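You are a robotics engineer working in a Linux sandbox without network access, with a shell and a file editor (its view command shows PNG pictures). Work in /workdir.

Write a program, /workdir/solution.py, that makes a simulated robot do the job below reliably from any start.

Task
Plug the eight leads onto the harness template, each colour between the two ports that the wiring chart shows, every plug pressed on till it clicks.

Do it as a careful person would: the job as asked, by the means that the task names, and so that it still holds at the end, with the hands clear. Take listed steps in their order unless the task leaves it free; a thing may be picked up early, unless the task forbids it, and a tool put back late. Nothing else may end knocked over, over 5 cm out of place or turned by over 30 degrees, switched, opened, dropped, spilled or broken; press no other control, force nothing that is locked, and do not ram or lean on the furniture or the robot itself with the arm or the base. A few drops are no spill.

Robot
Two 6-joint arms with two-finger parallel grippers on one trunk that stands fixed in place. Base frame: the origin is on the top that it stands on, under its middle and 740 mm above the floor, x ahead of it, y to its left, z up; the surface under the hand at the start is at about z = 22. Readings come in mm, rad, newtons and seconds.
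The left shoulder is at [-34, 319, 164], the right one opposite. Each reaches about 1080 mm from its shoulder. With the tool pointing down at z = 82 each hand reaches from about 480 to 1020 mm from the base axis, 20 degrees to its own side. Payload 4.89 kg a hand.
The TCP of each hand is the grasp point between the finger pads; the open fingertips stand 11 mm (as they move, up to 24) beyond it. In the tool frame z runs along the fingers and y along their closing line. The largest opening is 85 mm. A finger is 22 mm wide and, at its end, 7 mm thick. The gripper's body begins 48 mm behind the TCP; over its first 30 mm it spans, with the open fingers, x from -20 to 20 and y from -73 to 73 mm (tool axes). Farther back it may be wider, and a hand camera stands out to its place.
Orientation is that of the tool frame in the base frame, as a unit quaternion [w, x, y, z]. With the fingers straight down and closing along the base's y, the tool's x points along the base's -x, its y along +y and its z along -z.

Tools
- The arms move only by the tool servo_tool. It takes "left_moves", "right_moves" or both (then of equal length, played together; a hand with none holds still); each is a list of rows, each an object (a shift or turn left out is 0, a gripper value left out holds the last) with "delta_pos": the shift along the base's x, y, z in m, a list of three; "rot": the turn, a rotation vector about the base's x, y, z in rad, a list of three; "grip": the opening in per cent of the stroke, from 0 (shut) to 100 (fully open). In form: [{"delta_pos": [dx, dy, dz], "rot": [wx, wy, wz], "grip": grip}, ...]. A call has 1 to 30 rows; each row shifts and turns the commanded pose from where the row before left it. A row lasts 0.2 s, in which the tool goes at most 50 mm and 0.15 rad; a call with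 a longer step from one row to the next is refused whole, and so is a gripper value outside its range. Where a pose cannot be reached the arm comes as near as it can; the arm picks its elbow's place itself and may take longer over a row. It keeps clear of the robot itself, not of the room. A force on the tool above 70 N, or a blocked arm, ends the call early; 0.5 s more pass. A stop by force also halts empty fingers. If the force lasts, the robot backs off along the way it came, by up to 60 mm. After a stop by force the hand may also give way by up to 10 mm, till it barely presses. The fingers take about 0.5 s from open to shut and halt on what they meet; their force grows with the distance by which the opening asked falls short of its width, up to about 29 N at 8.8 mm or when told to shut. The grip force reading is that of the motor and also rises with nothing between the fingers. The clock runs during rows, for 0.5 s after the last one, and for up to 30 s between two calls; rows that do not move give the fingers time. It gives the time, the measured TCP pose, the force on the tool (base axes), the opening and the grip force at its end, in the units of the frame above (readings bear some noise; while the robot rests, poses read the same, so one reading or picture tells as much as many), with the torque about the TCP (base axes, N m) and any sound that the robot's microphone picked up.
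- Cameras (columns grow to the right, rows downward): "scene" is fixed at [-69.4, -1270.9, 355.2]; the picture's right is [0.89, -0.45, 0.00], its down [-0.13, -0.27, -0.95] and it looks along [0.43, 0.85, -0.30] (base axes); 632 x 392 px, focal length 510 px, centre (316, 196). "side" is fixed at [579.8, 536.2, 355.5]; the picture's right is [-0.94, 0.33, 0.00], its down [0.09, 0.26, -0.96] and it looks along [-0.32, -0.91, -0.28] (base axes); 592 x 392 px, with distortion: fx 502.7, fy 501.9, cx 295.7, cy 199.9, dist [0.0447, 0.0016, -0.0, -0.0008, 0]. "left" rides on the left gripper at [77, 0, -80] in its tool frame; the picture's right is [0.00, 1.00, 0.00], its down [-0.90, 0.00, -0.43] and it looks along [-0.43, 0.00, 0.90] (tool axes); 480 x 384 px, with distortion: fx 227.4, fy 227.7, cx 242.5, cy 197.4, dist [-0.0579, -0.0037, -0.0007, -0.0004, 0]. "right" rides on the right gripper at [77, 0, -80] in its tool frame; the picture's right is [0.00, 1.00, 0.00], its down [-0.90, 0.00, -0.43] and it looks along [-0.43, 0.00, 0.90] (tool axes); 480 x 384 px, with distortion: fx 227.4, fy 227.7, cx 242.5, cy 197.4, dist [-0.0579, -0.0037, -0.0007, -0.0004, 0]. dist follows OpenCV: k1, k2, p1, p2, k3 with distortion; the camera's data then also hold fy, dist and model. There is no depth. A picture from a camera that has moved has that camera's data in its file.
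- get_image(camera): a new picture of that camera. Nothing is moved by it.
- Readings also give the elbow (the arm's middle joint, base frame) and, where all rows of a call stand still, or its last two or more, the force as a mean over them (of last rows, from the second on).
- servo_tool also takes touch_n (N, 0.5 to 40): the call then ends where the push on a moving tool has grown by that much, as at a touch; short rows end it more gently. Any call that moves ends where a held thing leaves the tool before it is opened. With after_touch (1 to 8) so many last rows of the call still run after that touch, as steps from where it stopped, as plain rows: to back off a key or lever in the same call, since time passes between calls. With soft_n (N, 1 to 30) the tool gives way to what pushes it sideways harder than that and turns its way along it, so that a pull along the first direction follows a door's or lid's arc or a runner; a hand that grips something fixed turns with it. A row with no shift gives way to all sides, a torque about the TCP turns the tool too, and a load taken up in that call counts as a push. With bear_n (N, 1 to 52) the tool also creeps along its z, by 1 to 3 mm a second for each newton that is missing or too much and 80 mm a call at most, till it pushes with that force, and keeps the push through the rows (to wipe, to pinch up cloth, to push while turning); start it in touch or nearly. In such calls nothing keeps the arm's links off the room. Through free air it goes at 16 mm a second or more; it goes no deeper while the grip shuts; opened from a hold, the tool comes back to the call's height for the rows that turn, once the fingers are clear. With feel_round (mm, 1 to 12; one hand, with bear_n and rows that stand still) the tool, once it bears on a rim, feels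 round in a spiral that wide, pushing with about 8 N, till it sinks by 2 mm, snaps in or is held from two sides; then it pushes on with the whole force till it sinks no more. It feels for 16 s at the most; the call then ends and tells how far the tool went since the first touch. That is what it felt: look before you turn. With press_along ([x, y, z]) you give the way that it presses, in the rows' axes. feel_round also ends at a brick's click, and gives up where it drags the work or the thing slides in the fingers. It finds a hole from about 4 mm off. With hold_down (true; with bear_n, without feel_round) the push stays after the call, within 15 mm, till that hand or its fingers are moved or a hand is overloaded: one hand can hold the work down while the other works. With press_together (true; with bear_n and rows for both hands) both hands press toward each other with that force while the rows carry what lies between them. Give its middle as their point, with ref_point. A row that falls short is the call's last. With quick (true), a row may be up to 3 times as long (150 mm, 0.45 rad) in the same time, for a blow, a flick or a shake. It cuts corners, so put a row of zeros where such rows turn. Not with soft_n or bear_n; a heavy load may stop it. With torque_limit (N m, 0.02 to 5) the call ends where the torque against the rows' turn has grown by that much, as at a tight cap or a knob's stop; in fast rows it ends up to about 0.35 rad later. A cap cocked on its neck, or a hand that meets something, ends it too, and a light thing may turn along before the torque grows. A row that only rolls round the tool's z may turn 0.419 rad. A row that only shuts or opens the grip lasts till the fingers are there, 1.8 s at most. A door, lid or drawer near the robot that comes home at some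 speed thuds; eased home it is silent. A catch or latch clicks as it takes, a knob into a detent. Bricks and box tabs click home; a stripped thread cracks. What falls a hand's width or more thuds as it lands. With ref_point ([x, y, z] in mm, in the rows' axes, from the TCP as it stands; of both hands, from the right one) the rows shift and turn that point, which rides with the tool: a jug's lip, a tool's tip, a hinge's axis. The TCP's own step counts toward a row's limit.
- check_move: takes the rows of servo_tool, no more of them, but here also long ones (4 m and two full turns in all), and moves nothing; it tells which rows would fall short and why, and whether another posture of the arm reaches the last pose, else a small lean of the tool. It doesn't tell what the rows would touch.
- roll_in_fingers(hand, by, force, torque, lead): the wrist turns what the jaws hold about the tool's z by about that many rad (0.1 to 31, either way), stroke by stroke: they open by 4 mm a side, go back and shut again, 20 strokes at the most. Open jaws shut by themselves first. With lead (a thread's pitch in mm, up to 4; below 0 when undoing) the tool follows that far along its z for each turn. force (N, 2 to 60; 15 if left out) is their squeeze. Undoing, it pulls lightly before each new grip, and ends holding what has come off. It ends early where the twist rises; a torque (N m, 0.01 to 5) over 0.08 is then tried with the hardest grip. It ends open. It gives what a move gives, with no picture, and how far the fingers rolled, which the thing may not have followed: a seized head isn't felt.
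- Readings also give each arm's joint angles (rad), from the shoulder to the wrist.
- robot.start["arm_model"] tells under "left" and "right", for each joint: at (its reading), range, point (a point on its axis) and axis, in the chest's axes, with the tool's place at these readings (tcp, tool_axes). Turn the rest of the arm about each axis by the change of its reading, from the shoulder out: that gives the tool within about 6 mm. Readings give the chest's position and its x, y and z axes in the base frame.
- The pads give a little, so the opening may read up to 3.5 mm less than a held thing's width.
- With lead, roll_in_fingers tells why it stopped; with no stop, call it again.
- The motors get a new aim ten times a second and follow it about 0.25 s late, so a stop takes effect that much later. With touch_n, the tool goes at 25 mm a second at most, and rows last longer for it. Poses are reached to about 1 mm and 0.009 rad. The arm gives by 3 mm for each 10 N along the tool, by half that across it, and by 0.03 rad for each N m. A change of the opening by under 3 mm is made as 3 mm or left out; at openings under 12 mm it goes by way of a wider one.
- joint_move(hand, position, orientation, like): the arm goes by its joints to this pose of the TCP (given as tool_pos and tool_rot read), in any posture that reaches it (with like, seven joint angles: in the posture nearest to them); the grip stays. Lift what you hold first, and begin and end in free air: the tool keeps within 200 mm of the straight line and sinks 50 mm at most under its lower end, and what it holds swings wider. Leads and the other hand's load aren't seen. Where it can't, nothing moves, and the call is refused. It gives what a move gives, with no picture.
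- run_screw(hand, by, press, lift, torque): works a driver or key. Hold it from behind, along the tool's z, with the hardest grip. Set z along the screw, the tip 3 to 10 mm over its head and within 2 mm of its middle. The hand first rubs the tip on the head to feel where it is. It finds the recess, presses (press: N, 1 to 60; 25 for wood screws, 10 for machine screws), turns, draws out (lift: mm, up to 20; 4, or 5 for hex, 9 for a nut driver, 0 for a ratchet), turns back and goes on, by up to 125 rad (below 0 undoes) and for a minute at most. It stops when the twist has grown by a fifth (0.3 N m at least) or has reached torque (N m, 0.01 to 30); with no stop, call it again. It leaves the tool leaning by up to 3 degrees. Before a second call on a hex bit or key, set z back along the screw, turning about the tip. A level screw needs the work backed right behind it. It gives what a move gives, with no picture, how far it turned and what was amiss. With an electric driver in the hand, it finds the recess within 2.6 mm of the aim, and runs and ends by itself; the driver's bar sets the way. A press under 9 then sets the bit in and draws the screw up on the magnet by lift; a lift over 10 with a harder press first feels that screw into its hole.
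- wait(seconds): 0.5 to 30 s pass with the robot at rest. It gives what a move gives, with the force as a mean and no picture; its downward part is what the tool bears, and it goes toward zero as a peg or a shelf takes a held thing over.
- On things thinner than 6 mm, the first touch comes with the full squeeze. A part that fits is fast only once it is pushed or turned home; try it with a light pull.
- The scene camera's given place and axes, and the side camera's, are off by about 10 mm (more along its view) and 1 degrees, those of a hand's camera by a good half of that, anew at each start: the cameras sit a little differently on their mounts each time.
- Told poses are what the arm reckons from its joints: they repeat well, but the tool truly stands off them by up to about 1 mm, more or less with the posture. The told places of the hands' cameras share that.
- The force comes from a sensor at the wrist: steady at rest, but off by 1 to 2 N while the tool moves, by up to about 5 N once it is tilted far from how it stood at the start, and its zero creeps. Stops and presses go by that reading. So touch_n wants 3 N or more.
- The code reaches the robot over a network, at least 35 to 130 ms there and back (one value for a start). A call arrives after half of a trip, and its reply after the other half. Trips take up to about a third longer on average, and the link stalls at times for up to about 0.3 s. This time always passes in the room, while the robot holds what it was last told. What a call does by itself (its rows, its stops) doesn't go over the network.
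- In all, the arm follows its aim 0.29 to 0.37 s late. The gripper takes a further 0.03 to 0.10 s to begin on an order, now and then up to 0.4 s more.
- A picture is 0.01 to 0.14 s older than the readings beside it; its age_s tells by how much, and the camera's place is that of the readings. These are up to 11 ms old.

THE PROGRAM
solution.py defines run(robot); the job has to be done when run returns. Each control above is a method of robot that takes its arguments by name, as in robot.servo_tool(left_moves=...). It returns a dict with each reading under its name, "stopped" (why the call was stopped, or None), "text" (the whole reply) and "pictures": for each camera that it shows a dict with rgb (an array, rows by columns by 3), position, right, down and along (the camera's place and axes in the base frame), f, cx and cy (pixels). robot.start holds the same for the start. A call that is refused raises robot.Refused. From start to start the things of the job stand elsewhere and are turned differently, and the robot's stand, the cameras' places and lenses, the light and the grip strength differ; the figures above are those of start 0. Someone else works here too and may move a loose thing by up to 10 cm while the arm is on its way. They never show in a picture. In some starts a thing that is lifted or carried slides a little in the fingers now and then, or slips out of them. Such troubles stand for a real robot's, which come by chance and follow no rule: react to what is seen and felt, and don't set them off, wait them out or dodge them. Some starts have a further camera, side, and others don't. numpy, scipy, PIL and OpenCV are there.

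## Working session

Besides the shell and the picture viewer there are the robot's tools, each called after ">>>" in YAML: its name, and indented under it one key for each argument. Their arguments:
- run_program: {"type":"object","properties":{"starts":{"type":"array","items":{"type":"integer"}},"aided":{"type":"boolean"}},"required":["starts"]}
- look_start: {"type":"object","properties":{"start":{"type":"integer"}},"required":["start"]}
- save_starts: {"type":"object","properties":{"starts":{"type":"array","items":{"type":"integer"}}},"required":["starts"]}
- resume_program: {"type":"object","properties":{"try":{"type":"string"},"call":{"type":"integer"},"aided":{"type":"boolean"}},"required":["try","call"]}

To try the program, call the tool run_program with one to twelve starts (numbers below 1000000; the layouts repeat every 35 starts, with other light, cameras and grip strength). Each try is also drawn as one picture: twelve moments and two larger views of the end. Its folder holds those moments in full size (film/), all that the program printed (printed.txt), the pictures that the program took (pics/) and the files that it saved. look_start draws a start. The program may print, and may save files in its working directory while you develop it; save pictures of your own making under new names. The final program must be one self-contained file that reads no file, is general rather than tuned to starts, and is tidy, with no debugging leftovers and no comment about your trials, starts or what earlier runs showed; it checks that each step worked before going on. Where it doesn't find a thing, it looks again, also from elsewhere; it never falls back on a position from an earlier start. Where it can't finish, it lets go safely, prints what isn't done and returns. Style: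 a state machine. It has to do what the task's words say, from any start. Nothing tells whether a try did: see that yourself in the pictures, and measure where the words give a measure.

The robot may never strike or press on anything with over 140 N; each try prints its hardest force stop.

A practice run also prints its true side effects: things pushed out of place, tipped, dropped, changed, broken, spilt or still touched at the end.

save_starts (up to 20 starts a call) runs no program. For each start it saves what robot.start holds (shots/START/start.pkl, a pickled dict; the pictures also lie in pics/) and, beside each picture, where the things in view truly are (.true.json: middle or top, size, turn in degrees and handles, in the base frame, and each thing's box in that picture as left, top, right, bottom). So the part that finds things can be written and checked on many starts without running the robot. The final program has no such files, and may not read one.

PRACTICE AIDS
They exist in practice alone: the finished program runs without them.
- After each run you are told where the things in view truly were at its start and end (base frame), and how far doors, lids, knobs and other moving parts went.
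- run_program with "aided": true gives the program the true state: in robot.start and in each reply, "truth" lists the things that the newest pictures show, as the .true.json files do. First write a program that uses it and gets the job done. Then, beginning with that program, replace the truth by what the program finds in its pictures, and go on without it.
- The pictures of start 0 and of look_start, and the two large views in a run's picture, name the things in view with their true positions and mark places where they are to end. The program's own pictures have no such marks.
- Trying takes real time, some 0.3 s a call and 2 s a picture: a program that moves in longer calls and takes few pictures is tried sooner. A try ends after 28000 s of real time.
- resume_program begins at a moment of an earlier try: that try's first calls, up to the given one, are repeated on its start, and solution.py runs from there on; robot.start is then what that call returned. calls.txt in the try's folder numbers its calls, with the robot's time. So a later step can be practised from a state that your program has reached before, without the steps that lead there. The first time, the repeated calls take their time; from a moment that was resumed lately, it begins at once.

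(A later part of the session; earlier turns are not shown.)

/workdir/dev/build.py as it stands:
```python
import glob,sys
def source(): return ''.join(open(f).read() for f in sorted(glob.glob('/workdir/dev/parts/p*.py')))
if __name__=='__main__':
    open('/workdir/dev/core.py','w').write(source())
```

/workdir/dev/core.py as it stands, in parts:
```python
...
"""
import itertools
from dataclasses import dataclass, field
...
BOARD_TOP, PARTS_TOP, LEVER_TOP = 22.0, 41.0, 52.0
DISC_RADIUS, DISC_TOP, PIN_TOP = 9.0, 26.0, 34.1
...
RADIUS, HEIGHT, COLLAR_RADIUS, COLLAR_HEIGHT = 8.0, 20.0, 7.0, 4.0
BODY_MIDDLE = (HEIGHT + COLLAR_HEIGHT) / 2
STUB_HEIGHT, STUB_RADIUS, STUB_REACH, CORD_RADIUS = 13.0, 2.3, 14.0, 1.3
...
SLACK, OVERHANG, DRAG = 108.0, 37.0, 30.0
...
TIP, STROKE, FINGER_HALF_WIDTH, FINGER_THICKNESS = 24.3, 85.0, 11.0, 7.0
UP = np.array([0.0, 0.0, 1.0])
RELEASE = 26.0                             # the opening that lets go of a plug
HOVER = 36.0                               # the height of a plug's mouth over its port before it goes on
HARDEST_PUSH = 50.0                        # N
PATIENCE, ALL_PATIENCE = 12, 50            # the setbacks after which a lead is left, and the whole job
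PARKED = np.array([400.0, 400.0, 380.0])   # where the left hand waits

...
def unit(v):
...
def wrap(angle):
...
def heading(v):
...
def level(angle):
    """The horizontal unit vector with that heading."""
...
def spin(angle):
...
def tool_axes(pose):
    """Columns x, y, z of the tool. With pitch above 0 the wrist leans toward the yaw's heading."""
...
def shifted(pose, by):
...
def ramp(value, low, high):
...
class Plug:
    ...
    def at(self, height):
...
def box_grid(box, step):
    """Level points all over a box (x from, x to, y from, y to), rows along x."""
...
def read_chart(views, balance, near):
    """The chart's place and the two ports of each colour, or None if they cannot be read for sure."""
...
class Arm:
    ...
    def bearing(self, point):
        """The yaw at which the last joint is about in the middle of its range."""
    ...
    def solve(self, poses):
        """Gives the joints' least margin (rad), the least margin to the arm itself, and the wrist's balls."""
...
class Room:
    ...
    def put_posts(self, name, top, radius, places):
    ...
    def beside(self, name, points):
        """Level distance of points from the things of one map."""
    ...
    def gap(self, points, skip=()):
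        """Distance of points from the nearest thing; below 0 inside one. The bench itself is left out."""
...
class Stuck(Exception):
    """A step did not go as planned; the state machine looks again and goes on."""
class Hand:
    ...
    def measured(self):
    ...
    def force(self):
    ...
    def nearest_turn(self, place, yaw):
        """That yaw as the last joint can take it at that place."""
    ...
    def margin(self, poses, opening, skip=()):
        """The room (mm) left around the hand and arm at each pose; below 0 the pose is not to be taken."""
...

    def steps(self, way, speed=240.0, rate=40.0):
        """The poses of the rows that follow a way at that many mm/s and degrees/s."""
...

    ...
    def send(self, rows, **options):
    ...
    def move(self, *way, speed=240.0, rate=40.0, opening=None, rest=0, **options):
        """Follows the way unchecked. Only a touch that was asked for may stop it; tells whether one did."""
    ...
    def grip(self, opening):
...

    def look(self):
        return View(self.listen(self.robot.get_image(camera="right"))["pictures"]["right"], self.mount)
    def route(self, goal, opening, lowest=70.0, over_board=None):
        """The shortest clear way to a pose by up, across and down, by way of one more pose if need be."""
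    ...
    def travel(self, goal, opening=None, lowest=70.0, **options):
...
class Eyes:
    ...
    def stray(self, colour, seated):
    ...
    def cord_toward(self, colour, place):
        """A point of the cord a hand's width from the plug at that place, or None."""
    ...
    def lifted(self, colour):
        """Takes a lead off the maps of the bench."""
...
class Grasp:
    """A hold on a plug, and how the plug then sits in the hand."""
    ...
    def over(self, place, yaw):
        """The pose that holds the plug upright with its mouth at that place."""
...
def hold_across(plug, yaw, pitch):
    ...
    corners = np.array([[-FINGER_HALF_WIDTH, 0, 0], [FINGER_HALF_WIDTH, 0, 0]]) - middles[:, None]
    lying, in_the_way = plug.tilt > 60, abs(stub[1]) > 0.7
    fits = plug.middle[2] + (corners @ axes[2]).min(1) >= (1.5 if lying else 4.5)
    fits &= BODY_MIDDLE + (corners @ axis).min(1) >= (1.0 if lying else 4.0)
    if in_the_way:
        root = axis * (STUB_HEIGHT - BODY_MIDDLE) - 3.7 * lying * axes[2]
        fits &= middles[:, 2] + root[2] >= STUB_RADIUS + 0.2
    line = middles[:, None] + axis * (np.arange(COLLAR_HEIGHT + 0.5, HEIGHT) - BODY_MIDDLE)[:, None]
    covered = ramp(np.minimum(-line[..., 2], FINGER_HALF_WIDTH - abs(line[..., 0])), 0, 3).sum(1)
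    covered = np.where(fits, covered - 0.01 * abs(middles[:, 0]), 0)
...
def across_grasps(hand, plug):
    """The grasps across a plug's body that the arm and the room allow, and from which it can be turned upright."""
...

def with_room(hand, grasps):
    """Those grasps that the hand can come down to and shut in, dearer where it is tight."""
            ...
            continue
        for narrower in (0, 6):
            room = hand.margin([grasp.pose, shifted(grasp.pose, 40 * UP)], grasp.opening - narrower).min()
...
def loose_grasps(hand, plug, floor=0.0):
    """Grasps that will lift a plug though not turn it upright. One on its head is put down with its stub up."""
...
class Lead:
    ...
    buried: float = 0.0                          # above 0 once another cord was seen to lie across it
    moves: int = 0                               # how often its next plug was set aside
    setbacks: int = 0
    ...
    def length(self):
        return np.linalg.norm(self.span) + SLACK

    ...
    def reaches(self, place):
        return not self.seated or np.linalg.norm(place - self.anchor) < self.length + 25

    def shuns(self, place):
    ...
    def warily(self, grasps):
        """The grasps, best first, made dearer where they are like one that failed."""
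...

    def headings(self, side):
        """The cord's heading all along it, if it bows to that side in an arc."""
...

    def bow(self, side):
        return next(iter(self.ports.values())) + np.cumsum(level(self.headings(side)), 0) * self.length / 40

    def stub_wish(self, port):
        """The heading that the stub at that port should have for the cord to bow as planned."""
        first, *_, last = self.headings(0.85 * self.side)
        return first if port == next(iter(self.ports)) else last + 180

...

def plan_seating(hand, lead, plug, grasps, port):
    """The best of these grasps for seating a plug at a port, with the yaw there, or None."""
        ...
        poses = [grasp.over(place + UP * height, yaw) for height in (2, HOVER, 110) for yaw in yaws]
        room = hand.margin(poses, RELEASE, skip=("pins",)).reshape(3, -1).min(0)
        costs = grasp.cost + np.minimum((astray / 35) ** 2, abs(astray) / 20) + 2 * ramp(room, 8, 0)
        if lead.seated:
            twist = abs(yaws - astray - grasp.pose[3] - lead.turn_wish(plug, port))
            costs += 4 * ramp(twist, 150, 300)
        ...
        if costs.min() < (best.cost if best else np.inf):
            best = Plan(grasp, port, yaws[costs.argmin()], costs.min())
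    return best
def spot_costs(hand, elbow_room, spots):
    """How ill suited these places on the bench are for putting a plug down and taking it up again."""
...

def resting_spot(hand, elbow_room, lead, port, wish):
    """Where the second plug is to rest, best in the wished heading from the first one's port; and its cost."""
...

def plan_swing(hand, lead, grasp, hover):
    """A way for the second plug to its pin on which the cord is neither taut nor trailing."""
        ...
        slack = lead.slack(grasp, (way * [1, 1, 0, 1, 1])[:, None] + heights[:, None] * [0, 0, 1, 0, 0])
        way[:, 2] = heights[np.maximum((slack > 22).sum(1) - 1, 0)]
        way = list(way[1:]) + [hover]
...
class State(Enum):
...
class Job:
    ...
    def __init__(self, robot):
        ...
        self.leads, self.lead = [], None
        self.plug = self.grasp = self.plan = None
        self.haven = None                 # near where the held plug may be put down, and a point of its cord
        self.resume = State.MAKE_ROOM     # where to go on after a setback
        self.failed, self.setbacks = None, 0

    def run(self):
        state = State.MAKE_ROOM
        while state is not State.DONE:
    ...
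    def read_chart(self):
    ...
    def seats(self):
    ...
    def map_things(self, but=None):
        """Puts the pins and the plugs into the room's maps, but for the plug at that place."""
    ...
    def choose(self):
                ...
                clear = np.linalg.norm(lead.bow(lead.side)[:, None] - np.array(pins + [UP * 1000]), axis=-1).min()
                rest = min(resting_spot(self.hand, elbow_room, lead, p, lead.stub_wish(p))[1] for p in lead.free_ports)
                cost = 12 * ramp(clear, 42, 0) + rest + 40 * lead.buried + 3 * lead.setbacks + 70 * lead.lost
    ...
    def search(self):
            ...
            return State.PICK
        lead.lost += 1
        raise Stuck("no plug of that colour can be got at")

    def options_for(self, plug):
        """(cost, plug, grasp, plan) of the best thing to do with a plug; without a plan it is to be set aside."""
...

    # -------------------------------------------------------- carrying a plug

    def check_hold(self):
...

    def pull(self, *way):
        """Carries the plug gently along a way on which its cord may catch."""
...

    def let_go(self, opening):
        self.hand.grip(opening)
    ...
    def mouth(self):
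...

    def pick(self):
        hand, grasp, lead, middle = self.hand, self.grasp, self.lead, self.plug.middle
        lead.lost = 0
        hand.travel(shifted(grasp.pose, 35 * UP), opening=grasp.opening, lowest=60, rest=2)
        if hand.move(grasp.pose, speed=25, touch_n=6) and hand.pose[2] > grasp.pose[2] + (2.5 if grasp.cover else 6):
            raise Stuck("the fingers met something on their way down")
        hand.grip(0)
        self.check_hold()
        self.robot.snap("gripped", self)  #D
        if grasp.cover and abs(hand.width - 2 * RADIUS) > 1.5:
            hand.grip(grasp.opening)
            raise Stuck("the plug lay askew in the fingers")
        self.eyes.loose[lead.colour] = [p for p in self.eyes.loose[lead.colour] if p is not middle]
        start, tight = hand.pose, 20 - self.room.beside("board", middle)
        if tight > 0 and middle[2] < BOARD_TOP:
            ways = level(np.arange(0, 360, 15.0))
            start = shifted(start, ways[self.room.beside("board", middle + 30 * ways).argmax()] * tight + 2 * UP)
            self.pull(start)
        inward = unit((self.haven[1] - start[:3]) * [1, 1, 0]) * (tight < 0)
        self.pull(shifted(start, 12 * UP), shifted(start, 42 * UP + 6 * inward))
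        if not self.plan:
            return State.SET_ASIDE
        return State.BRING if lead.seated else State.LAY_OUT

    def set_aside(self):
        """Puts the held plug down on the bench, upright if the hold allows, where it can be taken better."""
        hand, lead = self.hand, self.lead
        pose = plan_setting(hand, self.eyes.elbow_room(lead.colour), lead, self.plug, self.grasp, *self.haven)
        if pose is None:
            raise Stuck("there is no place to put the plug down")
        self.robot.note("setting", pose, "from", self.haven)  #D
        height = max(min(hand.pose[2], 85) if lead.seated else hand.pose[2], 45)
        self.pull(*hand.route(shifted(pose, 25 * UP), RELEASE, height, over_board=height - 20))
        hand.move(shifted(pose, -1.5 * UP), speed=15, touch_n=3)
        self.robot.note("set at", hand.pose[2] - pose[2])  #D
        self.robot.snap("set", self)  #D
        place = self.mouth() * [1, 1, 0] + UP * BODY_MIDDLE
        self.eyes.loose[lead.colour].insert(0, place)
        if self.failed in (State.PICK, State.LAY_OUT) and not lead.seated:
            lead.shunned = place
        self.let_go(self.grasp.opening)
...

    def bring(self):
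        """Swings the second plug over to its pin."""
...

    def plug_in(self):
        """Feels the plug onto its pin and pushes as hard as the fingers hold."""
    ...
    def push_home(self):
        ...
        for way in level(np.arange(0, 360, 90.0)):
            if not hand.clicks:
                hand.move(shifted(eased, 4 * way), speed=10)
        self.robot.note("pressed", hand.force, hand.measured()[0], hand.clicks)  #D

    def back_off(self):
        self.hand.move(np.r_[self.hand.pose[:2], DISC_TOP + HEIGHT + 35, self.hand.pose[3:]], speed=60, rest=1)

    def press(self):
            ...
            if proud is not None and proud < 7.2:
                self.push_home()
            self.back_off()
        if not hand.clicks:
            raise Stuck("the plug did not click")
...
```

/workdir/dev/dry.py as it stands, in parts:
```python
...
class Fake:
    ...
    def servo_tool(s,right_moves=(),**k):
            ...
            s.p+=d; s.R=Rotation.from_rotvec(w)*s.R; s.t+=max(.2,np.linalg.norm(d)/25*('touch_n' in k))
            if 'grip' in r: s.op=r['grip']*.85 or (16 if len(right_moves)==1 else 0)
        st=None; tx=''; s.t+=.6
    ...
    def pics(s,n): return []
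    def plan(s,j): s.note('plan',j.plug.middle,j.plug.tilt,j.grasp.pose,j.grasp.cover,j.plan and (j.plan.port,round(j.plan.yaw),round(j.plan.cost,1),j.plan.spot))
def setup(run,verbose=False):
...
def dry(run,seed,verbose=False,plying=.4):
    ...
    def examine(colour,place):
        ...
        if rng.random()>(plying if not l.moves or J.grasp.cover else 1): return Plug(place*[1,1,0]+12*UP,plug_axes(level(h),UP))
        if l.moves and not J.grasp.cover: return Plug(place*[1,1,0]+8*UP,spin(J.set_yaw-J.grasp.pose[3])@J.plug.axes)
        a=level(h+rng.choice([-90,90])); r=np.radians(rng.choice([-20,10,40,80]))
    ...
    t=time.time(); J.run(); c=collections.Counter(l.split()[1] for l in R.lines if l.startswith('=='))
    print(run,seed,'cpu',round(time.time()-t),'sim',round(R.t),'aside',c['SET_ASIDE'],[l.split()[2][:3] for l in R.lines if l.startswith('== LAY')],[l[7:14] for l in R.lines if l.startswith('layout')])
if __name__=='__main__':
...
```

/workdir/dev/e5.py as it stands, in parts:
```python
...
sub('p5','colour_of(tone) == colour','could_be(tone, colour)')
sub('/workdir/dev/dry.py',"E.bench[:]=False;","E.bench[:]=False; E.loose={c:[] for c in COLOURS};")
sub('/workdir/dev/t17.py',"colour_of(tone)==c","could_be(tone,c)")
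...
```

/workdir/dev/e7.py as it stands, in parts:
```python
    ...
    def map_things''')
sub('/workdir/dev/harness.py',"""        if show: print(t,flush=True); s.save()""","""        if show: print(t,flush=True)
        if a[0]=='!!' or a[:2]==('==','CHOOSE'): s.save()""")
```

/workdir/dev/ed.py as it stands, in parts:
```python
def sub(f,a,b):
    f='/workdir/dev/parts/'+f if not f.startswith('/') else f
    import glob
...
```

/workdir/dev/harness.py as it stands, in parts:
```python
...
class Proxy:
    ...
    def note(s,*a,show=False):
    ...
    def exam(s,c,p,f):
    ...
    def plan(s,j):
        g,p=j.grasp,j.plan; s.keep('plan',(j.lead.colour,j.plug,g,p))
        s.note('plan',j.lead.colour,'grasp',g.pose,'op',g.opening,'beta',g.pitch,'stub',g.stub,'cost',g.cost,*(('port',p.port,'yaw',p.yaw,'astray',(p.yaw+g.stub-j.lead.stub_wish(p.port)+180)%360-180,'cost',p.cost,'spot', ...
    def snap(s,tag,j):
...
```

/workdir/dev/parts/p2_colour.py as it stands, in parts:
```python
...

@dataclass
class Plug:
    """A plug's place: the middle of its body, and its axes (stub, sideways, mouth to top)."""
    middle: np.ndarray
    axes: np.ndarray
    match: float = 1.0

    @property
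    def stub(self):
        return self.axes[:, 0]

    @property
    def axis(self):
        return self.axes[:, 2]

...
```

View /workdir/dev/a.png

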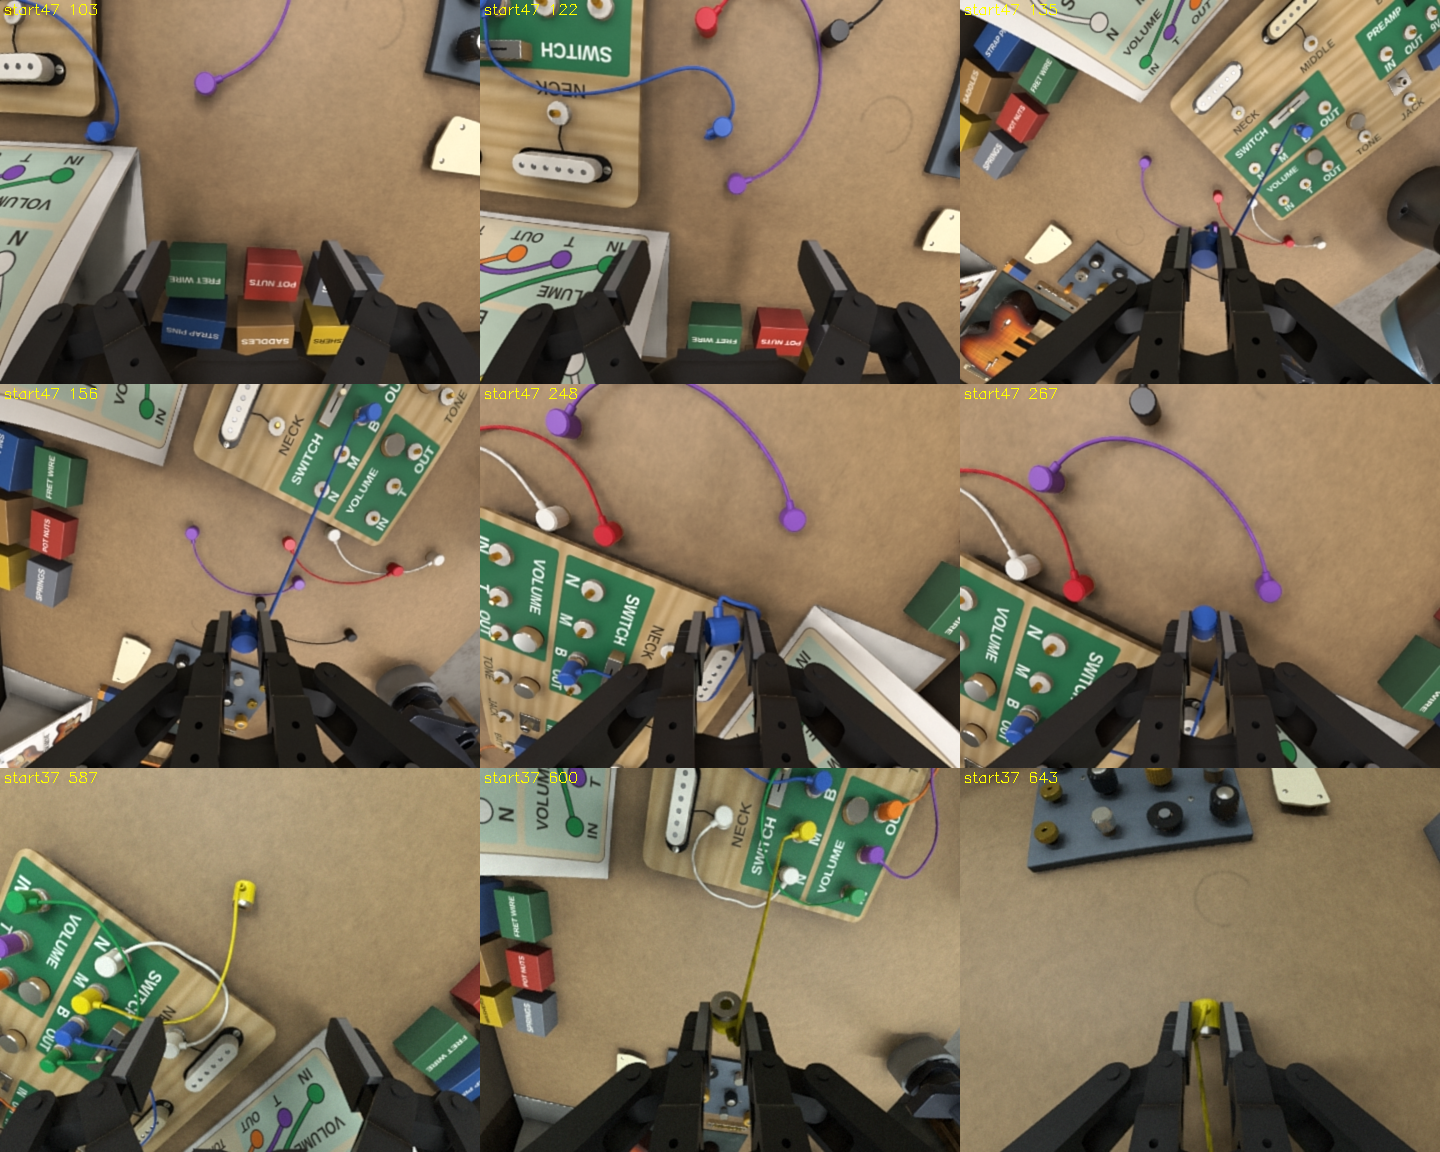

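```bash
cd /workdir/dev; cp -r parts parts_017; cat > ch1.py <<'E'
from ed import sub
import re
def between(part,a,b,new):
    import glob
    f=glob.glob(f'parts/{part}*')[0]; s=open(f).read(); i=s.index(a); j=s.index(b,i) if b else len(s)
    open(f,'w').write(s[:i]+new+s[j:])

# ---- grasps
between('p6','    lying, in_the_way = plug.tilt','    line = middles','''    lying, in_the_way = plug.tilt > 60, abs(stub[1]) > 0.7
    if lying and abs(stub[1]) > 0.45:
        return None
    fits = plug.middle[2] + (corners @ axes[2]).min(1) >= (1.5 if lying else 4.5)
    fits &= BODY_MIDDLE + (corners @ axis).min(1) >= (1.0 if lying else 4.0)
    if in_the_way:
        fits &= middles[:, 2] + axis[2] * (STUB_HEIGHT - BODY_MIDDLE) >= STUB_RADIUS + 0.2
''')
sub('p6','''def with_room(hand, grasps):''','''def end_pinches(hand, plug):
    """Holds on the top end of a lying plug, clear of its stub, from which it is put down all but upright."""
    yaw, pitch = hand.nearest_turn(plug.middle, heading(plug.axis) + 180), -6.0
    axes, grasps = tool_axes([0, 0, 0, yaw, pitch]), []
    edge = plug.at(STUB_HEIGHT + STUB_RADIUS + TUNE["gap"])
    tip = np.r_[edge[:2], max(edge[2] - 1, RADIUS)] + FINGER_HALF_WIDTH * axes[:, 0] + 3.7 * axes[:, 2]
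    for final in TUNE["finals"]:
        final_axes = tool_axes([0, 0, 0, yaw, final])
        turned = final_axes @ axes.T @ plug.axes
        foot = (plug.middle - tip) @ axes + lowest_point(np.zeros(3), turned) * final_axes[2]
        grasps.append(Grasp(np.r_[tip, yaw, pitch], 24.0, foot, final, heading(turned[:, 0]) - yaw, (74 - final) / 3, 4.0))
    return with_room(hand, grasps, narrowings=(0, 3))


def with_room(hand, grasps, narrowings=(0, 6)):''')
sub('p6','        for narrower in (0, 6):','        for narrower in narrowings:')
sub('p1','PARKED = ','TUNE = {"gap": 0.5, "finals": (74, 66)}\nPARKED = ')
sub('p1','HARDEST_PUSH = 50.0                        # N','PUSH, HARDEST_PUSH = 32.0, 48.0            # N: on a plug in the fingers, and on its top')

# ---- leads
sub('p6','''    moves: int = 0 ''','''    kinked: float = 0.0                          # the length that kinks take from it, raised when it gets taut
    moves: int = 0 ''')
sub('p6','return np.linalg.norm(self.span) + SLACK','return np.linalg.norm(self.span) + SLACK - self.kinked')
sub('p6','np.linalg.norm(place - self.anchor) < self.length + 25','np.linalg.norm(place - self.anchor) < self.length + self.kinked + 25')
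between('p6','    def headings(self, side):','    def stub_wish','''    def bow(self, side):
        return arc(*self.ports.values(), self.length, side)

''')
sub('p6','''        first, *_, last = self.headings(0.85 * self.side)
''','''        first, *_, last = arc_headings(self.span, self.length, 0.85 * self.side)
''')
sub('p6','''@dataclass
class Lead:''','''def arc_headings(chord, length, side):
    """A cord's heading all along it, if it bows in an arc to the left (1) or the right (-1) of its chord."""
    half = brentq(lambda a: np.sin(a) / a - min(np.linalg.norm(chord) / length, 0.99), 0.01, np.pi)
    return heading(chord) + side * np.degrees(half) * np.linspace(1, -1, 40)


def arc(start, end, length, side):
    return start + np.cumsum(level(arc_headings(end - start, length, side)), 0) * length / 40


@dataclass
class Lead:''')
between('p6','@dataclass\nclass Plan:','def plan_seating','''@dataclass
class Plan:
    """What to do with a plug: seat it at a port with that yaw or, without a port, put it down at that pose."""
    plug: Plug
    grasp: Grasp
    cost: float
    port: str = None
    yaw: float = None
    pose: np.ndarray = None
    spot: np.ndarray = None   # where the lead's other plug is to rest till its turn
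    way: list = None          # the way on which it is set there


''')
sub('p6','''        room = hand.margin(poses, RELEASE, skip=("pins",)).reshape(3, -1).min(0)
        costs = grasp.cost + np.minimum((astray / 35) ** 2, abs(astray) / 20) + 2 * ramp(room, 8, 0)
''','''        room = hand.margin(poses, RELEASE, skip=("pins",)).reshape(3, -1).min(0)
        costs = grasp.cost + np.minimum((astray / 35) ** 2, abs(astray) / 20) + 2 * ramp(room, 8, 0)
        costs += 2 * ramp(hand.leeway(poses[:len(yaws)], PUSH), 3, -3)
''')
sub('p6','best = Plan(grasp, port, yaws[costs.argmin()], costs.min())','best = Plan(plug, grasp, costs.min(), port, yaws[costs.argmin()])')
between('p6','def resting_spot(','def plan_swing','''def best_apart(spots, costs, count, gap):
    """(cost, spot) of the cheapest spots that lie that far apart."""
    spots, costs, best = spots.reshape(-1, 3), costs.flatten(), []
    for _ in range(count):
        best.append((costs.min(), spots[costs.argmin()]))
        costs[np.linalg.norm(spots - best[-1][1], axis=1) < gap] += 1000
    return best


def resting_spots(hand, elbow_room, lead, port, wish):
    """(cost, spot) of places where the second plug may rest, best in the wished heading from the first one's port."""
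    turns, shares = np.meshgrid(np.arange(-180, 180, 4.0), np.arange(0.55, 0.88, 0.04))
    ways = level(wish + turns)
    spots = lead.ports[port] * [1, 1, 0] + ways * shares[..., None] * lead.length
    costs = sum(spot_costs(hand, elbow_room, spots + ways * by) for by in (0, DRAG)) * 0.6
    return best_apart(spots, costs + (turns / 70) ** 2 + 5 * (0.87 - shares), 8, 28)


def plan_lay_out(hand, elbow_room, lead, plan):
    """Adds to a first plug's plan how the hanging one is set down and dragged upright; tells whether it can be."""
    grasp, port, length = plan.grasp, lead.ports[plan.port], lead.length
    hover = grasp.over(port + UP * HOVER, plan.yaw)
    stations = [(OVERHANG - DRAG, length + 60), (OVERHANG - DRAG, length - 18), (0.36 * length - DRAG, 0.93 * length - 12),
                (0.57 * length - 0.7 * DRAG, 0.82 * length - 9), (0.75 * length - 0.3 * DRAG, 0.66 * length - 6),
                (0.87 * length, 0.5 * length - 3)]
    options = itertools.product(resting_spots(hand, elbow_room, lead, plan.port, plan.yaw + grasp.stub),
                                ((1, 0), (0.8, 0.5), (0.5, 2), (0, 4)), ((6, 0), (5, 0.3), (3, 1.5)))
    for cost, spot, share, last in sorted(((a + b + c, spot, share, last) for (a, spot), (share, b), (last, c) in options),
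                                          key=lambda option: option[0]):
        yaw = plan.yaw + share * wrap(heading(spot - port) - plan.yaw - grasp.stub)
        way = [grasp.over(spot - level(yaw + grasp.stub) * back + UP * height, yaw) for back, height in stations[:last]]
        way += [np.r_[hover[:2], max(0.4 * length, hover[2]), hover[3:]], hover]
        if hand.margin(way, RELEASE).min() > 1 and hand.margin(hand.steps(way, 100), RELEASE).min() > 1:
            plan.cost, plan.spot, plan.way = plan.cost + cost, spot, way
            return True
    return False


def plan_drawing(hand, lead, plug, other):
    """The way on which the held plug draws its cord out from under the template; empty if it lies clear of it."""
    room, chord = hand.room, (plug.middle - other) * [1, 1, 0]
    side = np.sign(wrap(heading(plug.stub) - heading(-chord)))
    lies = np.vstack([arc(plug.middle, other, lead.length, side), np.linspace(plug.middle, other)])
    if room.beside("board", lies).min() > 6:
        return []
    along = np.arange(15, lead.length, 5.0)
    for turn in sorted(np.arange(-120, 121, 6.0), key=abs):
        if (room.beside("board", other + along[:, None] * level(heading(chord) + turn)) < np.minimum(0.3 * along, 30)).any():
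            continue
        share = np.linspace(0, 1, 7)[1:]
        radii = np.linalg.norm(chord) + share ** 3 * (lead.length - 8 - np.linalg.norm(chord))
        shifts = radii[:, None] * level(heading(chord) + share * turn) - chord
        way = [shifted(hand.pose, shift) for shift in shifts]
        if hand.margin(hand.steps([hand.pose] + way, 100), RELEASE, skip=("loose",)).min() > 1:
            return way
    return []


def plan_setting(hand, elbow_room, lead, plug, grasp, near, cord):
    """The plan to put a plug down near a place, with its stub toward a point of its cord, or None."""
    spots = (near * [1, 1, 0] + box_grid((-180, 181, -180, 181), 9.0)).reshape(-1, 3)
    costs = spot_costs(hand, elbow_room, spots) + np.linalg.norm((spots - near)[:, :2], axis=1) / 30
    costs += 6 * ramp(hand.room.beside("loose", spots), 35, 5) + 50 * (hand.room.beside("board", spots) < 15)
    if lead.seated:
        costs += 50 * ramp(np.linalg.norm(spots - lead.anchor, axis=1), lead.length - 35, lead.length + 15)
    best, turns = None, np.arange(-140, 141, 20.0)
    for cost, spot in best_apart(spots, costs, 14, 17):
        yaws = hand.nearest_turn(spot, heading(cord - spot) + turns - grasp.stub)
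        poses = np.array([grasp.over(spot, yaw) for yaw in yaws])
        room = np.minimum(*(hand.margin(poses + [0, 0, height, 0, 0], grasp.opening) for height in (1, 45)))
        costs = grasp.cost + cost + (turns / 55) ** 2 + ((yaws - grasp.pose[3]) / 120) ** 2 + 1000 * (room < 3)
        if costs.min() < (best.cost if best else 1000):
            best = Plan(plug, grasp, costs.min(), pose=poses[costs.argmin()])
    return best


''')
sub('p6','(slack > 22).sum(1)','(slack > 42).sum(1)')
sub('p4','''    def steps(self, way,''','''    def leeway(self, poses, force):
        """The room (mm) that the arm has from itself when it pushes down from these poses with that force."""
        slack, own, _ = self.arm.solve(np.array(poses) - [0, 0, 0.33 * force + 4, 0, 0])
        return np.minimum(own, (slack - 0.06) * 100)

    def steps(self, way,''')

# ---- job
sub('p7','''        self.plug = self.grasp = self.plan = None
        self.haven = None                 # near where the held plug may be put down, and a point of its cord
''','''        self.plan = None
        self.haven = None                 # near where the held plug may be put down, and a point of its cord
''')
sub('p7','''    def run(self):
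        state''','''    @property
    def grasp(self):
        return self.plan and self.plan.grasp

    def run(self):
        state''')
sub('p7','rest = min(resting_spot(self.hand, elbow_room, lead, p, lead.stub_wish(p))[1] for p in lead.free_ports)','rest = min(resting_spots(self.hand, elbow_room, lead, p, lead.stub_wish(p))[0][0] for p in lead.free_ports)')
sub('p7','''        lead.lost += 1
''','''        lead.lost += 1
        lead.setbacks += lead.lost - 1
''')
between('p7','    def options_for(self, plug):','    # -------------------------------------------------------- carrying','''    def haven_for(self, plug):
        cord = self.eyes.cord_toward(self.lead.colour, plug.middle)
        return plug.middle, plug.middle + 55 * level(heading(plug.stub)) if cord is None else cord

    def plans_for(self, plug):
        """The ways to seat a plug or, failing that, to set it aside so that it can be taken better."""
        hand, lead, elbow_room = self.hand, self.lead, self.eyes.elbow_room(self.lead.colour)
        self.map_things(but=plug.middle)
        grasps = lead.warily(across_grasps(hand, plug))
        plans = [plan_seating(hand, lead, plug, [g for g in grasps if g.firm], port) for port in lead.free_ports]
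        plans = [plan for plan in plans if plan and (lead.seated or plan_lay_out(hand, elbow_room, lead, plan))]
        if not plans or plug.tilt > 60:
            pinches = lead.warily(end_pinches(hand, plug)) if 60 < plug.tilt < 120 else []
            for grasp in pinches + grasps[:2] + lead.warily(loose_grasps(hand, plug))[:2]:
                plan = plan_setting(hand, elbow_room, lead, plug, grasp, *self.haven_for(plug))
                if plan:
                    plan.cost += 8 + 42 * (not plans) + 15 * (not grasp.cover)
                    plans.append(plan)
        for plan in plans:
            plan.cost += 200 * lead.shuns(plug.middle)
        return plans

    def plan_for(self, places):
        """Looks closely at plugs on the bench and plans for the handiest; tells whether there is one."""
        lead, eyes, plans = self.lead, self.eyes, []
        self.map_things()
        for place in sorted(places[:2], key=lambda p: 100 * lead.shuns(p) - min(self.room.gap(p[None], ("loose",))[0], 60)) + places[2:]:
            plug = eyes.examine(lead.colour, place)
            self.robot.exam(lead.colour, place, plug)  #D
            eyes.loose[lead.colour] = [p for p in eyes.loose[lead.colour] if p is not place]
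            if plug:
                eyes.loose[lead.colour].append(plug.middle)
                plans += self.plans_for(plug)
                if any(plan.port and plan.grasp.cost < 2.5 and plan.cost < 50 for plan in plans):
                    break
        if plans:
            self.plan = min(plans, key=lambda plan: plan.cost)
            self.haven = self.haven_for(self.plan.plug)
            self.map_things(but=self.plan.plug.middle)
            self.robot.plan(self)  #D
        return bool(plans)

    def plan_for_stray(self, least):
        """Plans to take a plug of the lead off the template; tells whether there is one that likely."""
        hand, lead, eyes = self.hand, self.lead, self.eyes
        likelihood, place = eyes.stray(lead.colour, self.seats())
        self.robot.note("stray", lead.colour, likelihood, place)  #D
        if likelihood < least:
            return False
        self.map_things()
        plug, elbow_room = Plug(place, np.eye(3)), eyes.elbow_room(lead.colour)
        floor = max(place[2] - 16, BOARD_TOP + 3 * (self.room.beside("pins", place) < 28))
        port = next(iter(lead.seated), min(lead.ports, key=lambda name: np.linalg.norm(lead.ports[name] - place)))
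        _, near = resting_spots(hand, elbow_room, lead, port, lead.stub_wish(port))[0]
        if not lead.seated and eyes.loose[lead.colour]:
            near = 0.6 * eyes.loose[lead.colour][0] + 0.4 * place
        for grasp in lead.warily(loose_grasps(hand, plug, floor))[:5]:
            plan = plan_setting(hand, elbow_room, lead, plug, grasp, near, place)
            if plan:
                self.plan, self.haven = plan, (near, place)
                self.robot.plan(self)  #D
                return True
        return False

''')
between('p7','    def pull(self, *way):','    def let_go','''    def pull(self, *way, force=7):
        """Carries the plug gently along a way on which its cord may catch."""
        if self.hand.move(*way, touch_n=force):
            self.lead.kinked = min(self.lead.kinked + 20 * len(self.lead.seated), 40)
            raise Stuck("the cord is caught")
        self.check_hold()

''')
between('p7','    def pick(self):','    def bring(self):','''    def pick(self):
        hand, grasp, lead, middle = self.hand, self.grasp, self.lead, self.plan.plug.middle
        on_template = middle[2] > BOARD_TOP
        lead.lost = 0
        hand.travel(shifted(grasp.pose, 35 * UP), opening=grasp.opening, lowest=60, rest=2)
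        if hand.move(grasp.pose, speed=25, touch_n=6):
            if hand.pose[2] > grasp.pose[2] + (2.5 if grasp.cover else 6):
                raise Stuck("the fingers met something on their way down")
            hand.move(shifted(hand.pose, (0.5 if grasp.cover else 3) * UP))
        hand.shut(gently=on_template)
        self.robot.snap("gripped", self)  #D
        self.check_hold()
        if grasp.cover and abs(hand.width - 2 * RADIUS) > 1.5:
            hand.grip(grasp.opening)
            raise Stuck("the plug lay askew in the fingers")
        self.eyes.loose[lead.colour] = [p for p in self.eyes.loose[lead.colour] if p is not middle]
        start, tight = hand.pose, 20 - self.room.beside("board", middle)
        if tight > 0 and not on_template:
            ways = level(np.arange(0, 360, 15.0))
            start = shifted(start, ways[self.room.beside("board", middle + 30 * ways).argmax()] * tight + 2 * UP)
            self.pull(start)
        if on_template:
            self.pull(shifted(start, 14 * UP), force=28)
        inward = unit((self.haven[1] - start[:3]) * [1, 1, 0]) * (tight < 0)
        self.pull(shifted(start, 15 * UP), shifted(start, 40 * UP + 6 * inward))
        if not self.plan.port:
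            return State.SET_ASIDE
        return State.BRING if lead.seated else State.LAY_OUT

    def set_aside(self):
        """Puts the held plug down on the bench, upright if the hold allows, where it can be taken better."""
        hand, lead, plan = self.hand, self.lead, self.plan
        if plan.port:
            plan = plan_setting(hand, self.eyes.elbow_room(lead.colour), lead, plan.plug, plan.grasp, *self.haven)
        if plan is None:
            raise Stuck("there is no place to put the plug down")
        self.robot.note("setting", plan.pose, "from", self.haven)  #D
        height = max(min(hand.pose[2], 85) if lead.seated else hand.pose[2], 45)
        self.pull(*hand.route(shifted(plan.pose, 20 * UP), RELEASE, height, over_board=height - 20))
        hand.move(shifted(plan.pose, -1.5 * UP), speed=15, touch_n=3)
        self.robot.note("set at", hand.pose[2] - plan.pose[2])  #D
        self.robot.snap("set", self)  #D
        place = self.mouth() * [1, 1, 0] + UP * BODY_MIDDLE
        self.eyes.loose[lead.colour].insert(0, place)
        if self.failed in (State.PICK, State.LAY_OUT) and not lead.seated:
            lead.shunned = place
        self.let_go(max(self.grasp.opening, RELEASE))
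        lead.moves += 1
        lead.setbacks += lead.moves > 3
        self.failed = None
        return State.CHOOSE

    def lay_out(self):
        """Lifts the whole lead, drags its other plug upright on the bench and brings the held one over its pin."""
        hand, plan, lead = self.hand, self.plan, self.lead
        high, down, *way = plan.way
        other = (self.eyes.loose[lead.colour] or [self.haven[1]])[0]
        drawing = plan_drawing(hand, lead, plan.plug, other) if self.eyes.loose[lead.colour] else []
        self.robot.note("layout", len(plan.way), drawing[-1:])  #D
        if drawing:
            self.pull(*drawing)
            self.haven = self.mouth(), other
            self.robot.snap("drawn", self)  #D
        peeled = np.r_[other[:2] + OVERHANG * unit((hand.pose[:3] - other)[:2]), high[2], hand.pose[3], plan.grasp.pitch]
        midway = (hand.pose + peeled) / 2 + 0.3 * (peeled - hand.pose) * [-0.6, -0.6, 0, 0, 0]
        if hand.margin(hand.steps([hand.pose, midway, peeled], 100)[2:], RELEASE).min() > 2:
            self.pull(midway, peeled)
        else:
            self.pull(hand.route(high, RELEASE, high[2], over_board=high[2] - 40)[0])
        self.eyes.lifted(lead.colour)
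        for each in self.leads:
            each.buried = 0.0
        self.eyes.loose[lead.colour] = [plan.spot + UP * BODY_MIDDLE]
        self.haven = 0.65 * plan.spot + 0.35 * lead.ports[plan.port], plan.spot
        hand.travel(high, lowest=high[2], speed=130, rest=4)
        self.check_hold()
        hand.move(down, speed=50, rest=4)
        self.pull(*way[:-2])
        hand.move(*way[-2:], speed=50, rest=2)
        return State.PLUG_IN

''')
between('p7','    def plug_in(self):','    def back_off(self):','''    def feel(self, reach):
        """Feels round for the pin and pushes; tells whether the plug sank or was held."""
        ended = self.hand.send([{}] * 3, bear_n=PUSH, feel_round=reach, press_along=[0, 0, -1]) or ""
        self.robot.note("felt", (self.mouth() - self.lead.ports[self.plan.port]) @ spin(self.plan.yaw), self.hand.clicks)  #D
        self.check_hold()
        return "sank" in ended

    def plug_in(self):
        """Feels the plug onto its pin and pushes; lets go of it once it has clicked or the pin holds it."""
        hand, grasp, plan = self.hand, self.grasp, self.plan
        aim = self.lead.ports[plan.port] + UP * (PIN_TOP - DISC_TOP + 4)
        self.robot.snap("hover", self)  #D
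        hand.clicks = 0
        for reach in (4, 7):
            self.check_hold()
            hand.move(grasp.over(aim, plan.yaw), speed=25, touch_n=5)
            sank, first = self.feel(reach), self.mouth()
            if hand.clicks or sank and (self.feel(4) and np.linalg.norm((self.mouth() - first)[:2]) < 2.5 or hand.clicks):
                self.let_go(RELEASE)
                return State.PRESS
            self.robot.snap("missed", self)  #D
            if first[2] < aim[2] - 8:
                aim = aim - 3.5 * unit((first - aim) * [1, 1, 0])
            hand.move(grasp.over(aim + 6 * UP, plan.yaw), speed=25, rest=1)
        raise Stuck("the plug does not find its pin")

    def touch_top(self, port, turn=0):
        """Brings the shut fingers down on the plug at a port; gives how far it stands proud, or None without one."""
        hand, top = self.hand, port + UP * HEIGHT
        options = np.array([(*top, yaw, pitch) for pitch in (0, 15, -15, 25, -25, 35, -35, 45)
                            for yaw in np.r_[hand.pose[3], hand.arm.bearing(top) + np.arange(-160, 161, 20)]])
        options[:, :3] += tool_axes(options)[:, :, 0] * FINGER_HALF_WIDTH * np.sign(options[:, 4:])
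        room = np.minimum(hand.margin(options + [0, 0, 4, 0, 0], 0), hand.margin(options + [0, 0, 20, 0, 0], 0))
        costs = abs(options[:, 4]) + abs(abs(options[:, 3] - hand.pose[3]) - turn) / 15 + 1000 * (room < 3)
        pose = options[np.argmin(costs + 100 * ramp(hand.leeway(options, HARDEST_PUSH), 4, -12))]
        hand.travel(shifted(pose, 15 * UP), opening=0, rest=2)
        return hand.pose[2] - pose[2] if hand.move(shifted(pose, -3 * UP), speed=12, touch_n=5) else None

    def push_home(self, proud):
        """Presses on the touched plug harder and harder, and rocks it on the way, till it clicks or is down."""
        hand, lowest = self.hand, self.hand.measured()[0][2] - proud - 2
        steps = [-2 * UP] * 5 + [3 * level(a) for a in (0.0, 180.0, 180.0, 0.0, 90.0, 270.0, 270.0, 90.0)] + [-1.5 * UP] * 6
        with contextlib.suppress(Stuck):
            for step in steps:
                if hand.clicks or hand.force[2] > HARDEST_PUSH or hand.measured()[0][2] < lowest:
                    break
                hand.move(shifted(hand.pose, step), speed=10)
        self.robot.note("pressed", hand.force, hand.measured()[0], hand.clicks)  #D

''')
sub('p7','''        if not hand.clicks:
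            proud = self.touch_top(lead.ports[plan.port])
            self.robot.note("top", proud)  #D
            if proud is not None and proud < 7.2:
                self.push_home()
            self.back_off()
''','''        for turn in (0, 90):
            if hand.clicks:
                break
            proud = self.touch_top(lead.ports[plan.port], turn)
            self.robot.note("top", proud)  #D
            on_pin = proud is not None and 0.8 < proud < 8.5
            if on_pin:
                self.push_home(proud)
            self.back_off()
            if not on_pin:
                break
''')
sub('p7','''                self.push_home()
            self.back_off()
            if proud is None or''','''                self.push_home(proud)
            self.back_off()
            if proud is None or''')
sub('p1','import itertools','import contextlib\nimport itertools')
sub('p4','''    def look(self):''','''    def shut(self, gently):
        """Shuts the fingers; gently, it goes by small steps, in case they meet something that stands fast."""
        openings = [*np.arange(self.opening - 3.5, RADIUS, -3.5)] * int(gently) + [0.0]
        self.opening = 0.0
        self.send([{"grip": 100 * opening / STROKE} for opening in openings])

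    def look(self):''')
E
python ch1.py && python build.py && python - <<'E'
s=open('/workdir/dev/harness.py').read()
s=s.replace("s.keep('plan',(j.lead.colour,j.plug,g,p))","s.keep('plan',(j.lead.colour,p.plug,g,p))").replace("'spot',p.spot) if p else ()))","'spot',p.spot) if p.port else ('aside',p.pose,p.cost)))")
open('/workdir/dev/harness.py','w').write(s)
s=open('/workdir/dev/dry.py').read()
s=s.replace("s.note('plan',j.plug.middle,j.plug.tilt,j.grasp.pose,j.grasp.cover,j.plan and (j.plan.port,round(j.plan.yaw),round(j.plan.cost,1),j.plan.spot))","s.note('plan',j.plan.plug.middle,j.plan.plug.tilt,j.grasp.pose,j.grasp.cover,j.grasp.pitch,round(j.plan.cost,1),*((j.plan.port,round(j.plan.yaw),j.plan.spot) if j.plan.port else (j.plan.pose,)))")
s=s.replace("J.plug.axes","J.plan.plug.axes").replace("s.op=r['grip']*.85 or (16 if len(right_moves)==1 else 0)","s.op=r['grip']*.85 or (16 if 'rot' not in r else 0)")
s=s.replace("[l[7:14] for l in R.lines if l.startswith('layout')]","[l.split()[-9:] and l for l in R.lines if l.startswith('plan') and ' 0.0 0 ' in l][:0],collections.Counter(l.split('] ')[2].split()[0]+'/'+l.split('] ')[2].split()[1] for l in R.lines if l.startswith('plan') and l.split('] ')[1].startswith('90'))")
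open('/workdir/dev/dry.py','w').write(s)
E
ls -d ../runs/013_*; python dry.py 1 2 | grep -v "^==\|^opt" | cut -c1-190
```

```text
../runs/013_start0
../runs/013_start11
../runs/013_start12
../runs/013_start14
../runs/013_start16
../runs/013_start17
../runs/013_start19
../runs/013_start2
../runs/013_start5
plan [ 183.1 -245.6   12. ] 0.0 [ 175.4 -243.4    7.4  164.3  -15. ] 13.1 -15.0 3.0 preamp 9v -110 [ 328.4 -697.6    0. ]
layout 8 [array([ 161.4, -134.7,   47.4,  164.3,  -15. ])]
felt [0.  0.  4.1] 1
seated red preamp 9v
plan [ 328.4 -697.6   12. ] 0.0 [ 330.9 -690.1    7.4   72.   -15. ] 13.1 -15.0 2.4 battery -162 None
felt [0.  0.  4.1] 1
seated red battery
plan [ 442.7 -104.1   12. ] 0.0 [ 442.7 -104.1    4.5  112.3    0. ] 14.0 0.0 -0.0 switch n 75 [392.9 -64.5   0. ]
layout 8 []
felt [0.  0.  4.1] 1
seated white switch n
plan [392.9 -64.5  12. ] 0.0 [392.9 -64.5   4.5  59.3   0. ] 14.0 0.0 0.5 neck -148 None
felt [0.  0.  4.1] 1
seated white neck
plan [316.7 -58.2   8. ] 90.0 [321.1 -71.8   3.2 107.9  -6. ] 4.0 66 13.4 [ 327.1 -112.1   25.7   99.2   66. ]
setting [ 327.1 -112.1   25.7   99.2   66. ] from (array([316.7, -58.2,   8. ]), array([300. , -98.5,   0. ]))
set at -1.5
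plan [ 325.7 -103.2   12. ] 0.0 [ 325.7 -103.2    4.5  109.2    0. ] 14.0 0.0 1.1 preamp out -111 [ 302.4 -659.6    0. ]
layout 8 []
felt [0.  0.  4.1] 1
seated black preamp out
plan [ 302.4 -659.6   12. ] 0.0 [ 307.  -653.1    7.4   54.7  -15. ] 13.1 -15.0 1.2 jack -159 None
felt [-0.   0.   4.1] 1
seated black jack
plan [ 192.  -580.3   12. ] 0.0 [ 190.5 -572.5    7.4  -79.1   15. ] 13.1 15.0 1.4 preamp in 7 [ 256.7 -671.2    0. ]
layout 8 [array([ 180.8, -595.6,   47.4,  -79.1,   15. ])]
felt [0.  0.  4.1] 1
seated orange preamp in
plan [ 256.7 -671.2   12. ] 0.0 [ 258.5 -663.5    7.4   76.7  -15. ] 13.1 -15.0 1.1 volume out -163 None
felt [0.  0.  4.1] 1
seated orange volume out
plan [526.9 -32.7  12. ] 0.0 [526.9 -32.7   4.5  80.9   0. ] 14.0 0.0 0.7 volume t -2 [ 175.9 -109.2    0. ]
layout 8 []
felt [0.  0.  4.1] 1
seated purple volume t
plan [ 175.9 -109.2    8. ] 90.0 [ 162.3 -113.9    3.2   19.    -6. ] 4.0 66 11.8 [ 176.9 -114.    25.7  -27.8   66. ]
setting [ 176.9 -114.    25.7  -27.8   66. ] from (array([ 175.9, -109.2,    8. ]), array([ 193.8, -161.2,    8. ]))
set at -1.5
plan [ 184.9 -118.2    8. ] 90.0 [ 172.1 -124.7    3.2   27.    -6. ] 4.0 66 10.8 [ 176.1 -116.4   25.7  -11.5   66. ]
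setting [ 176.1 -116.4   25.7  -11.5   66. ] from (array([ 184.9, -118.2,    8. ]), array([ 209.9, -167.2,    8. ]))
set at -1.5
plan [ 184.9 -118.2   12. ] 0.0 [ 184.8 -126.1    7.4  -90.6  -15. ] 13.1 -15.0 2.6 tone 137 None
felt [0.  0.  4.1] 1
seated purple tone
plan [ 170.3 -780.1    8. ] 90.0 [ 177.5 -767.6    3.2 -119.8   -6. ] 4.0 66 11.6 [ 163.6 -765.1   25.7  -41.4   66. ]
setting [ 163.6 -765.1   25.7  -41.4   66. ] from (array([ 170.3, -780.1,    8. ]), array([ 213. , -746.5,    0. ]))
set at -1.5
plan [ 170.3 -771.1   12. ] 0.0 [ 165.6 -764.7    7.4  -53.1   15. ] 13.1 15.0 0.8 switch m 30 [410.6 -63.6   0. ]
layout 8 []
felt [0.  0.  4.1] 1
seated yellow switch m
plan [410.6 -63.6  12. ] 0.0 [410.6 -63.6   4.5  71.6   0. ] 14.0 0.0 0.1 middle -153 None
felt [0.  0.  4.1] 1
seated yellow middle
plan [ 494.5 -741.2   12. ] 0.0 [ 494.5 -741.2    4.5 -176.6    0. ] 14.0 0.0 0.2 volume in 25 [432.5 -71.1   0. ]
layout 8 []
felt [0.  0.  4.1] 1
seated green volume in
plan [432.5 -71.1   8. ] 90.0 [442.8 -81.1   3.2 135.7  -6. ] 4.0 66 13.8 [ 432.3 -134.1   25.7   88.6   66. ]
setting [ 432.3 -134.1   25.7   88.6   66. ] from (array([432.5, -71.1,   8. ]), array([ 394.1, -110.5,    8. ]))
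set at -1.5
plan [ 432.5 -125.1   12. ] 0.0 [ 432.5 -125.1    4.5   59.6    0. ] 14.0 0.0 -0.0 switch out -142 None
felt [0.  0.  4.1] 1
seated green switch out
plan [ 294.8 -614.4   12. ] 0.0 [ 294.8 -614.4    4.5   69.     0. ] 14.0 0.0 0.3 bridge -174 [ 235.7 -702.3    0. ]
layout 8 []
felt [0.  0.  4.1] 1
seated blue bridge
plan [ 235.7 -702.3    8. ] 90.0 [ 243.  -714.7    3.2 -239.4   -6. ] 4.0 66 15.0 [ 298.5 -700.2   25.7 -166.1   66. ]
setting [ 298.5 -700.2   25.7 -166.1   66. ] from (array([ 235.7, -702.3,    8. ]), array([ 283. , -674.3,    8. ]))
set at -1.5
plan [ 289.7 -702.3   12. ] 0.0 [ 289.7 -702.3    4.5   82.3    0. ] 14.0 0.0 0.5 switch b -154 None
felt [0.  0.  4.1] 1
seated blue switch b
All eight leads are plugged on.
013_start2 1 cpu 22 sim 1075 aside 6 ['red', 'whi', 'bla', 'ora', 'pur', 'yel', 'gre', 'blu'] [] Counter({'4.0/66': 6})
```

```bash
cd /workdir/dev; cat > q1.py <<'E'
from dry import *
J,H,E,R=setup('013_start2'); J.read_chart(); H.room.put_posts('loose',20,10,[])
for spot in ([430,-90,0],[300,-120,0],[180,-110,0],[430,-680,0],[300,-680,0],[180,-680,0]):
    out=[]
    for yaw in range(-180,180,30):
        y=H.nearest_turn(np.array(spot,float),yaw); ok=[p for p in range(50,86,2) if H.margin(np.array([*spot[:2],27.,y,p]),24)[0]>3]
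        p=max(ok)+2 if ok else 50
        out.append(f"{yaw}:{max(ok) if ok else '-'}{''.join(k[:2] for k in why(H,np.array([*spot[:2],24.,y,p+1]),24))}")
    print(spot[:2],*out)
E
python q1.py
```

```text
[430, -90] -180:56bopi -150:-jo -120:60bopaclpi -90:60jo -60:62ch -30:-ch 0:50ch 30:68cl 60:68cl 90:66cl 120:54ow 150:56
[300, -120] -180:54cl -150:-joowcl -120:-joow -90:-joow -60:68bopa -30:68bopaclpi 0:64ch 30:72cl 60:68cl 90:66cl 120:56ow 150:56
[180, -110] -180:56cl -150:-joow -120:-joow -90:-joow -60:68bo -30:74bopapi 0:76be 30:74cl 60:68cl 90:66ow 120:58ow 150:-ow
[430, -680] -180:60jo -150:76be -120:76be -90:76be -60:74 -30:66cl 0:56ch 30:-ch 60:56 90:56pa 120:- 150:-joow
[300, -680] -180:68cl -150:70cl -120:76be -90:76be -60:76be -30:72cl 0:76becl 30:54ow 60:56 90:-joow 120:-joowcl 150:-joow
[180, -680] -180:58cl -150:58cl -120:72 -90:76be -60:76be -30:76be 0:76be 30:58 60:-joow 90:-joowcl 120:-joow 150:-joow
```

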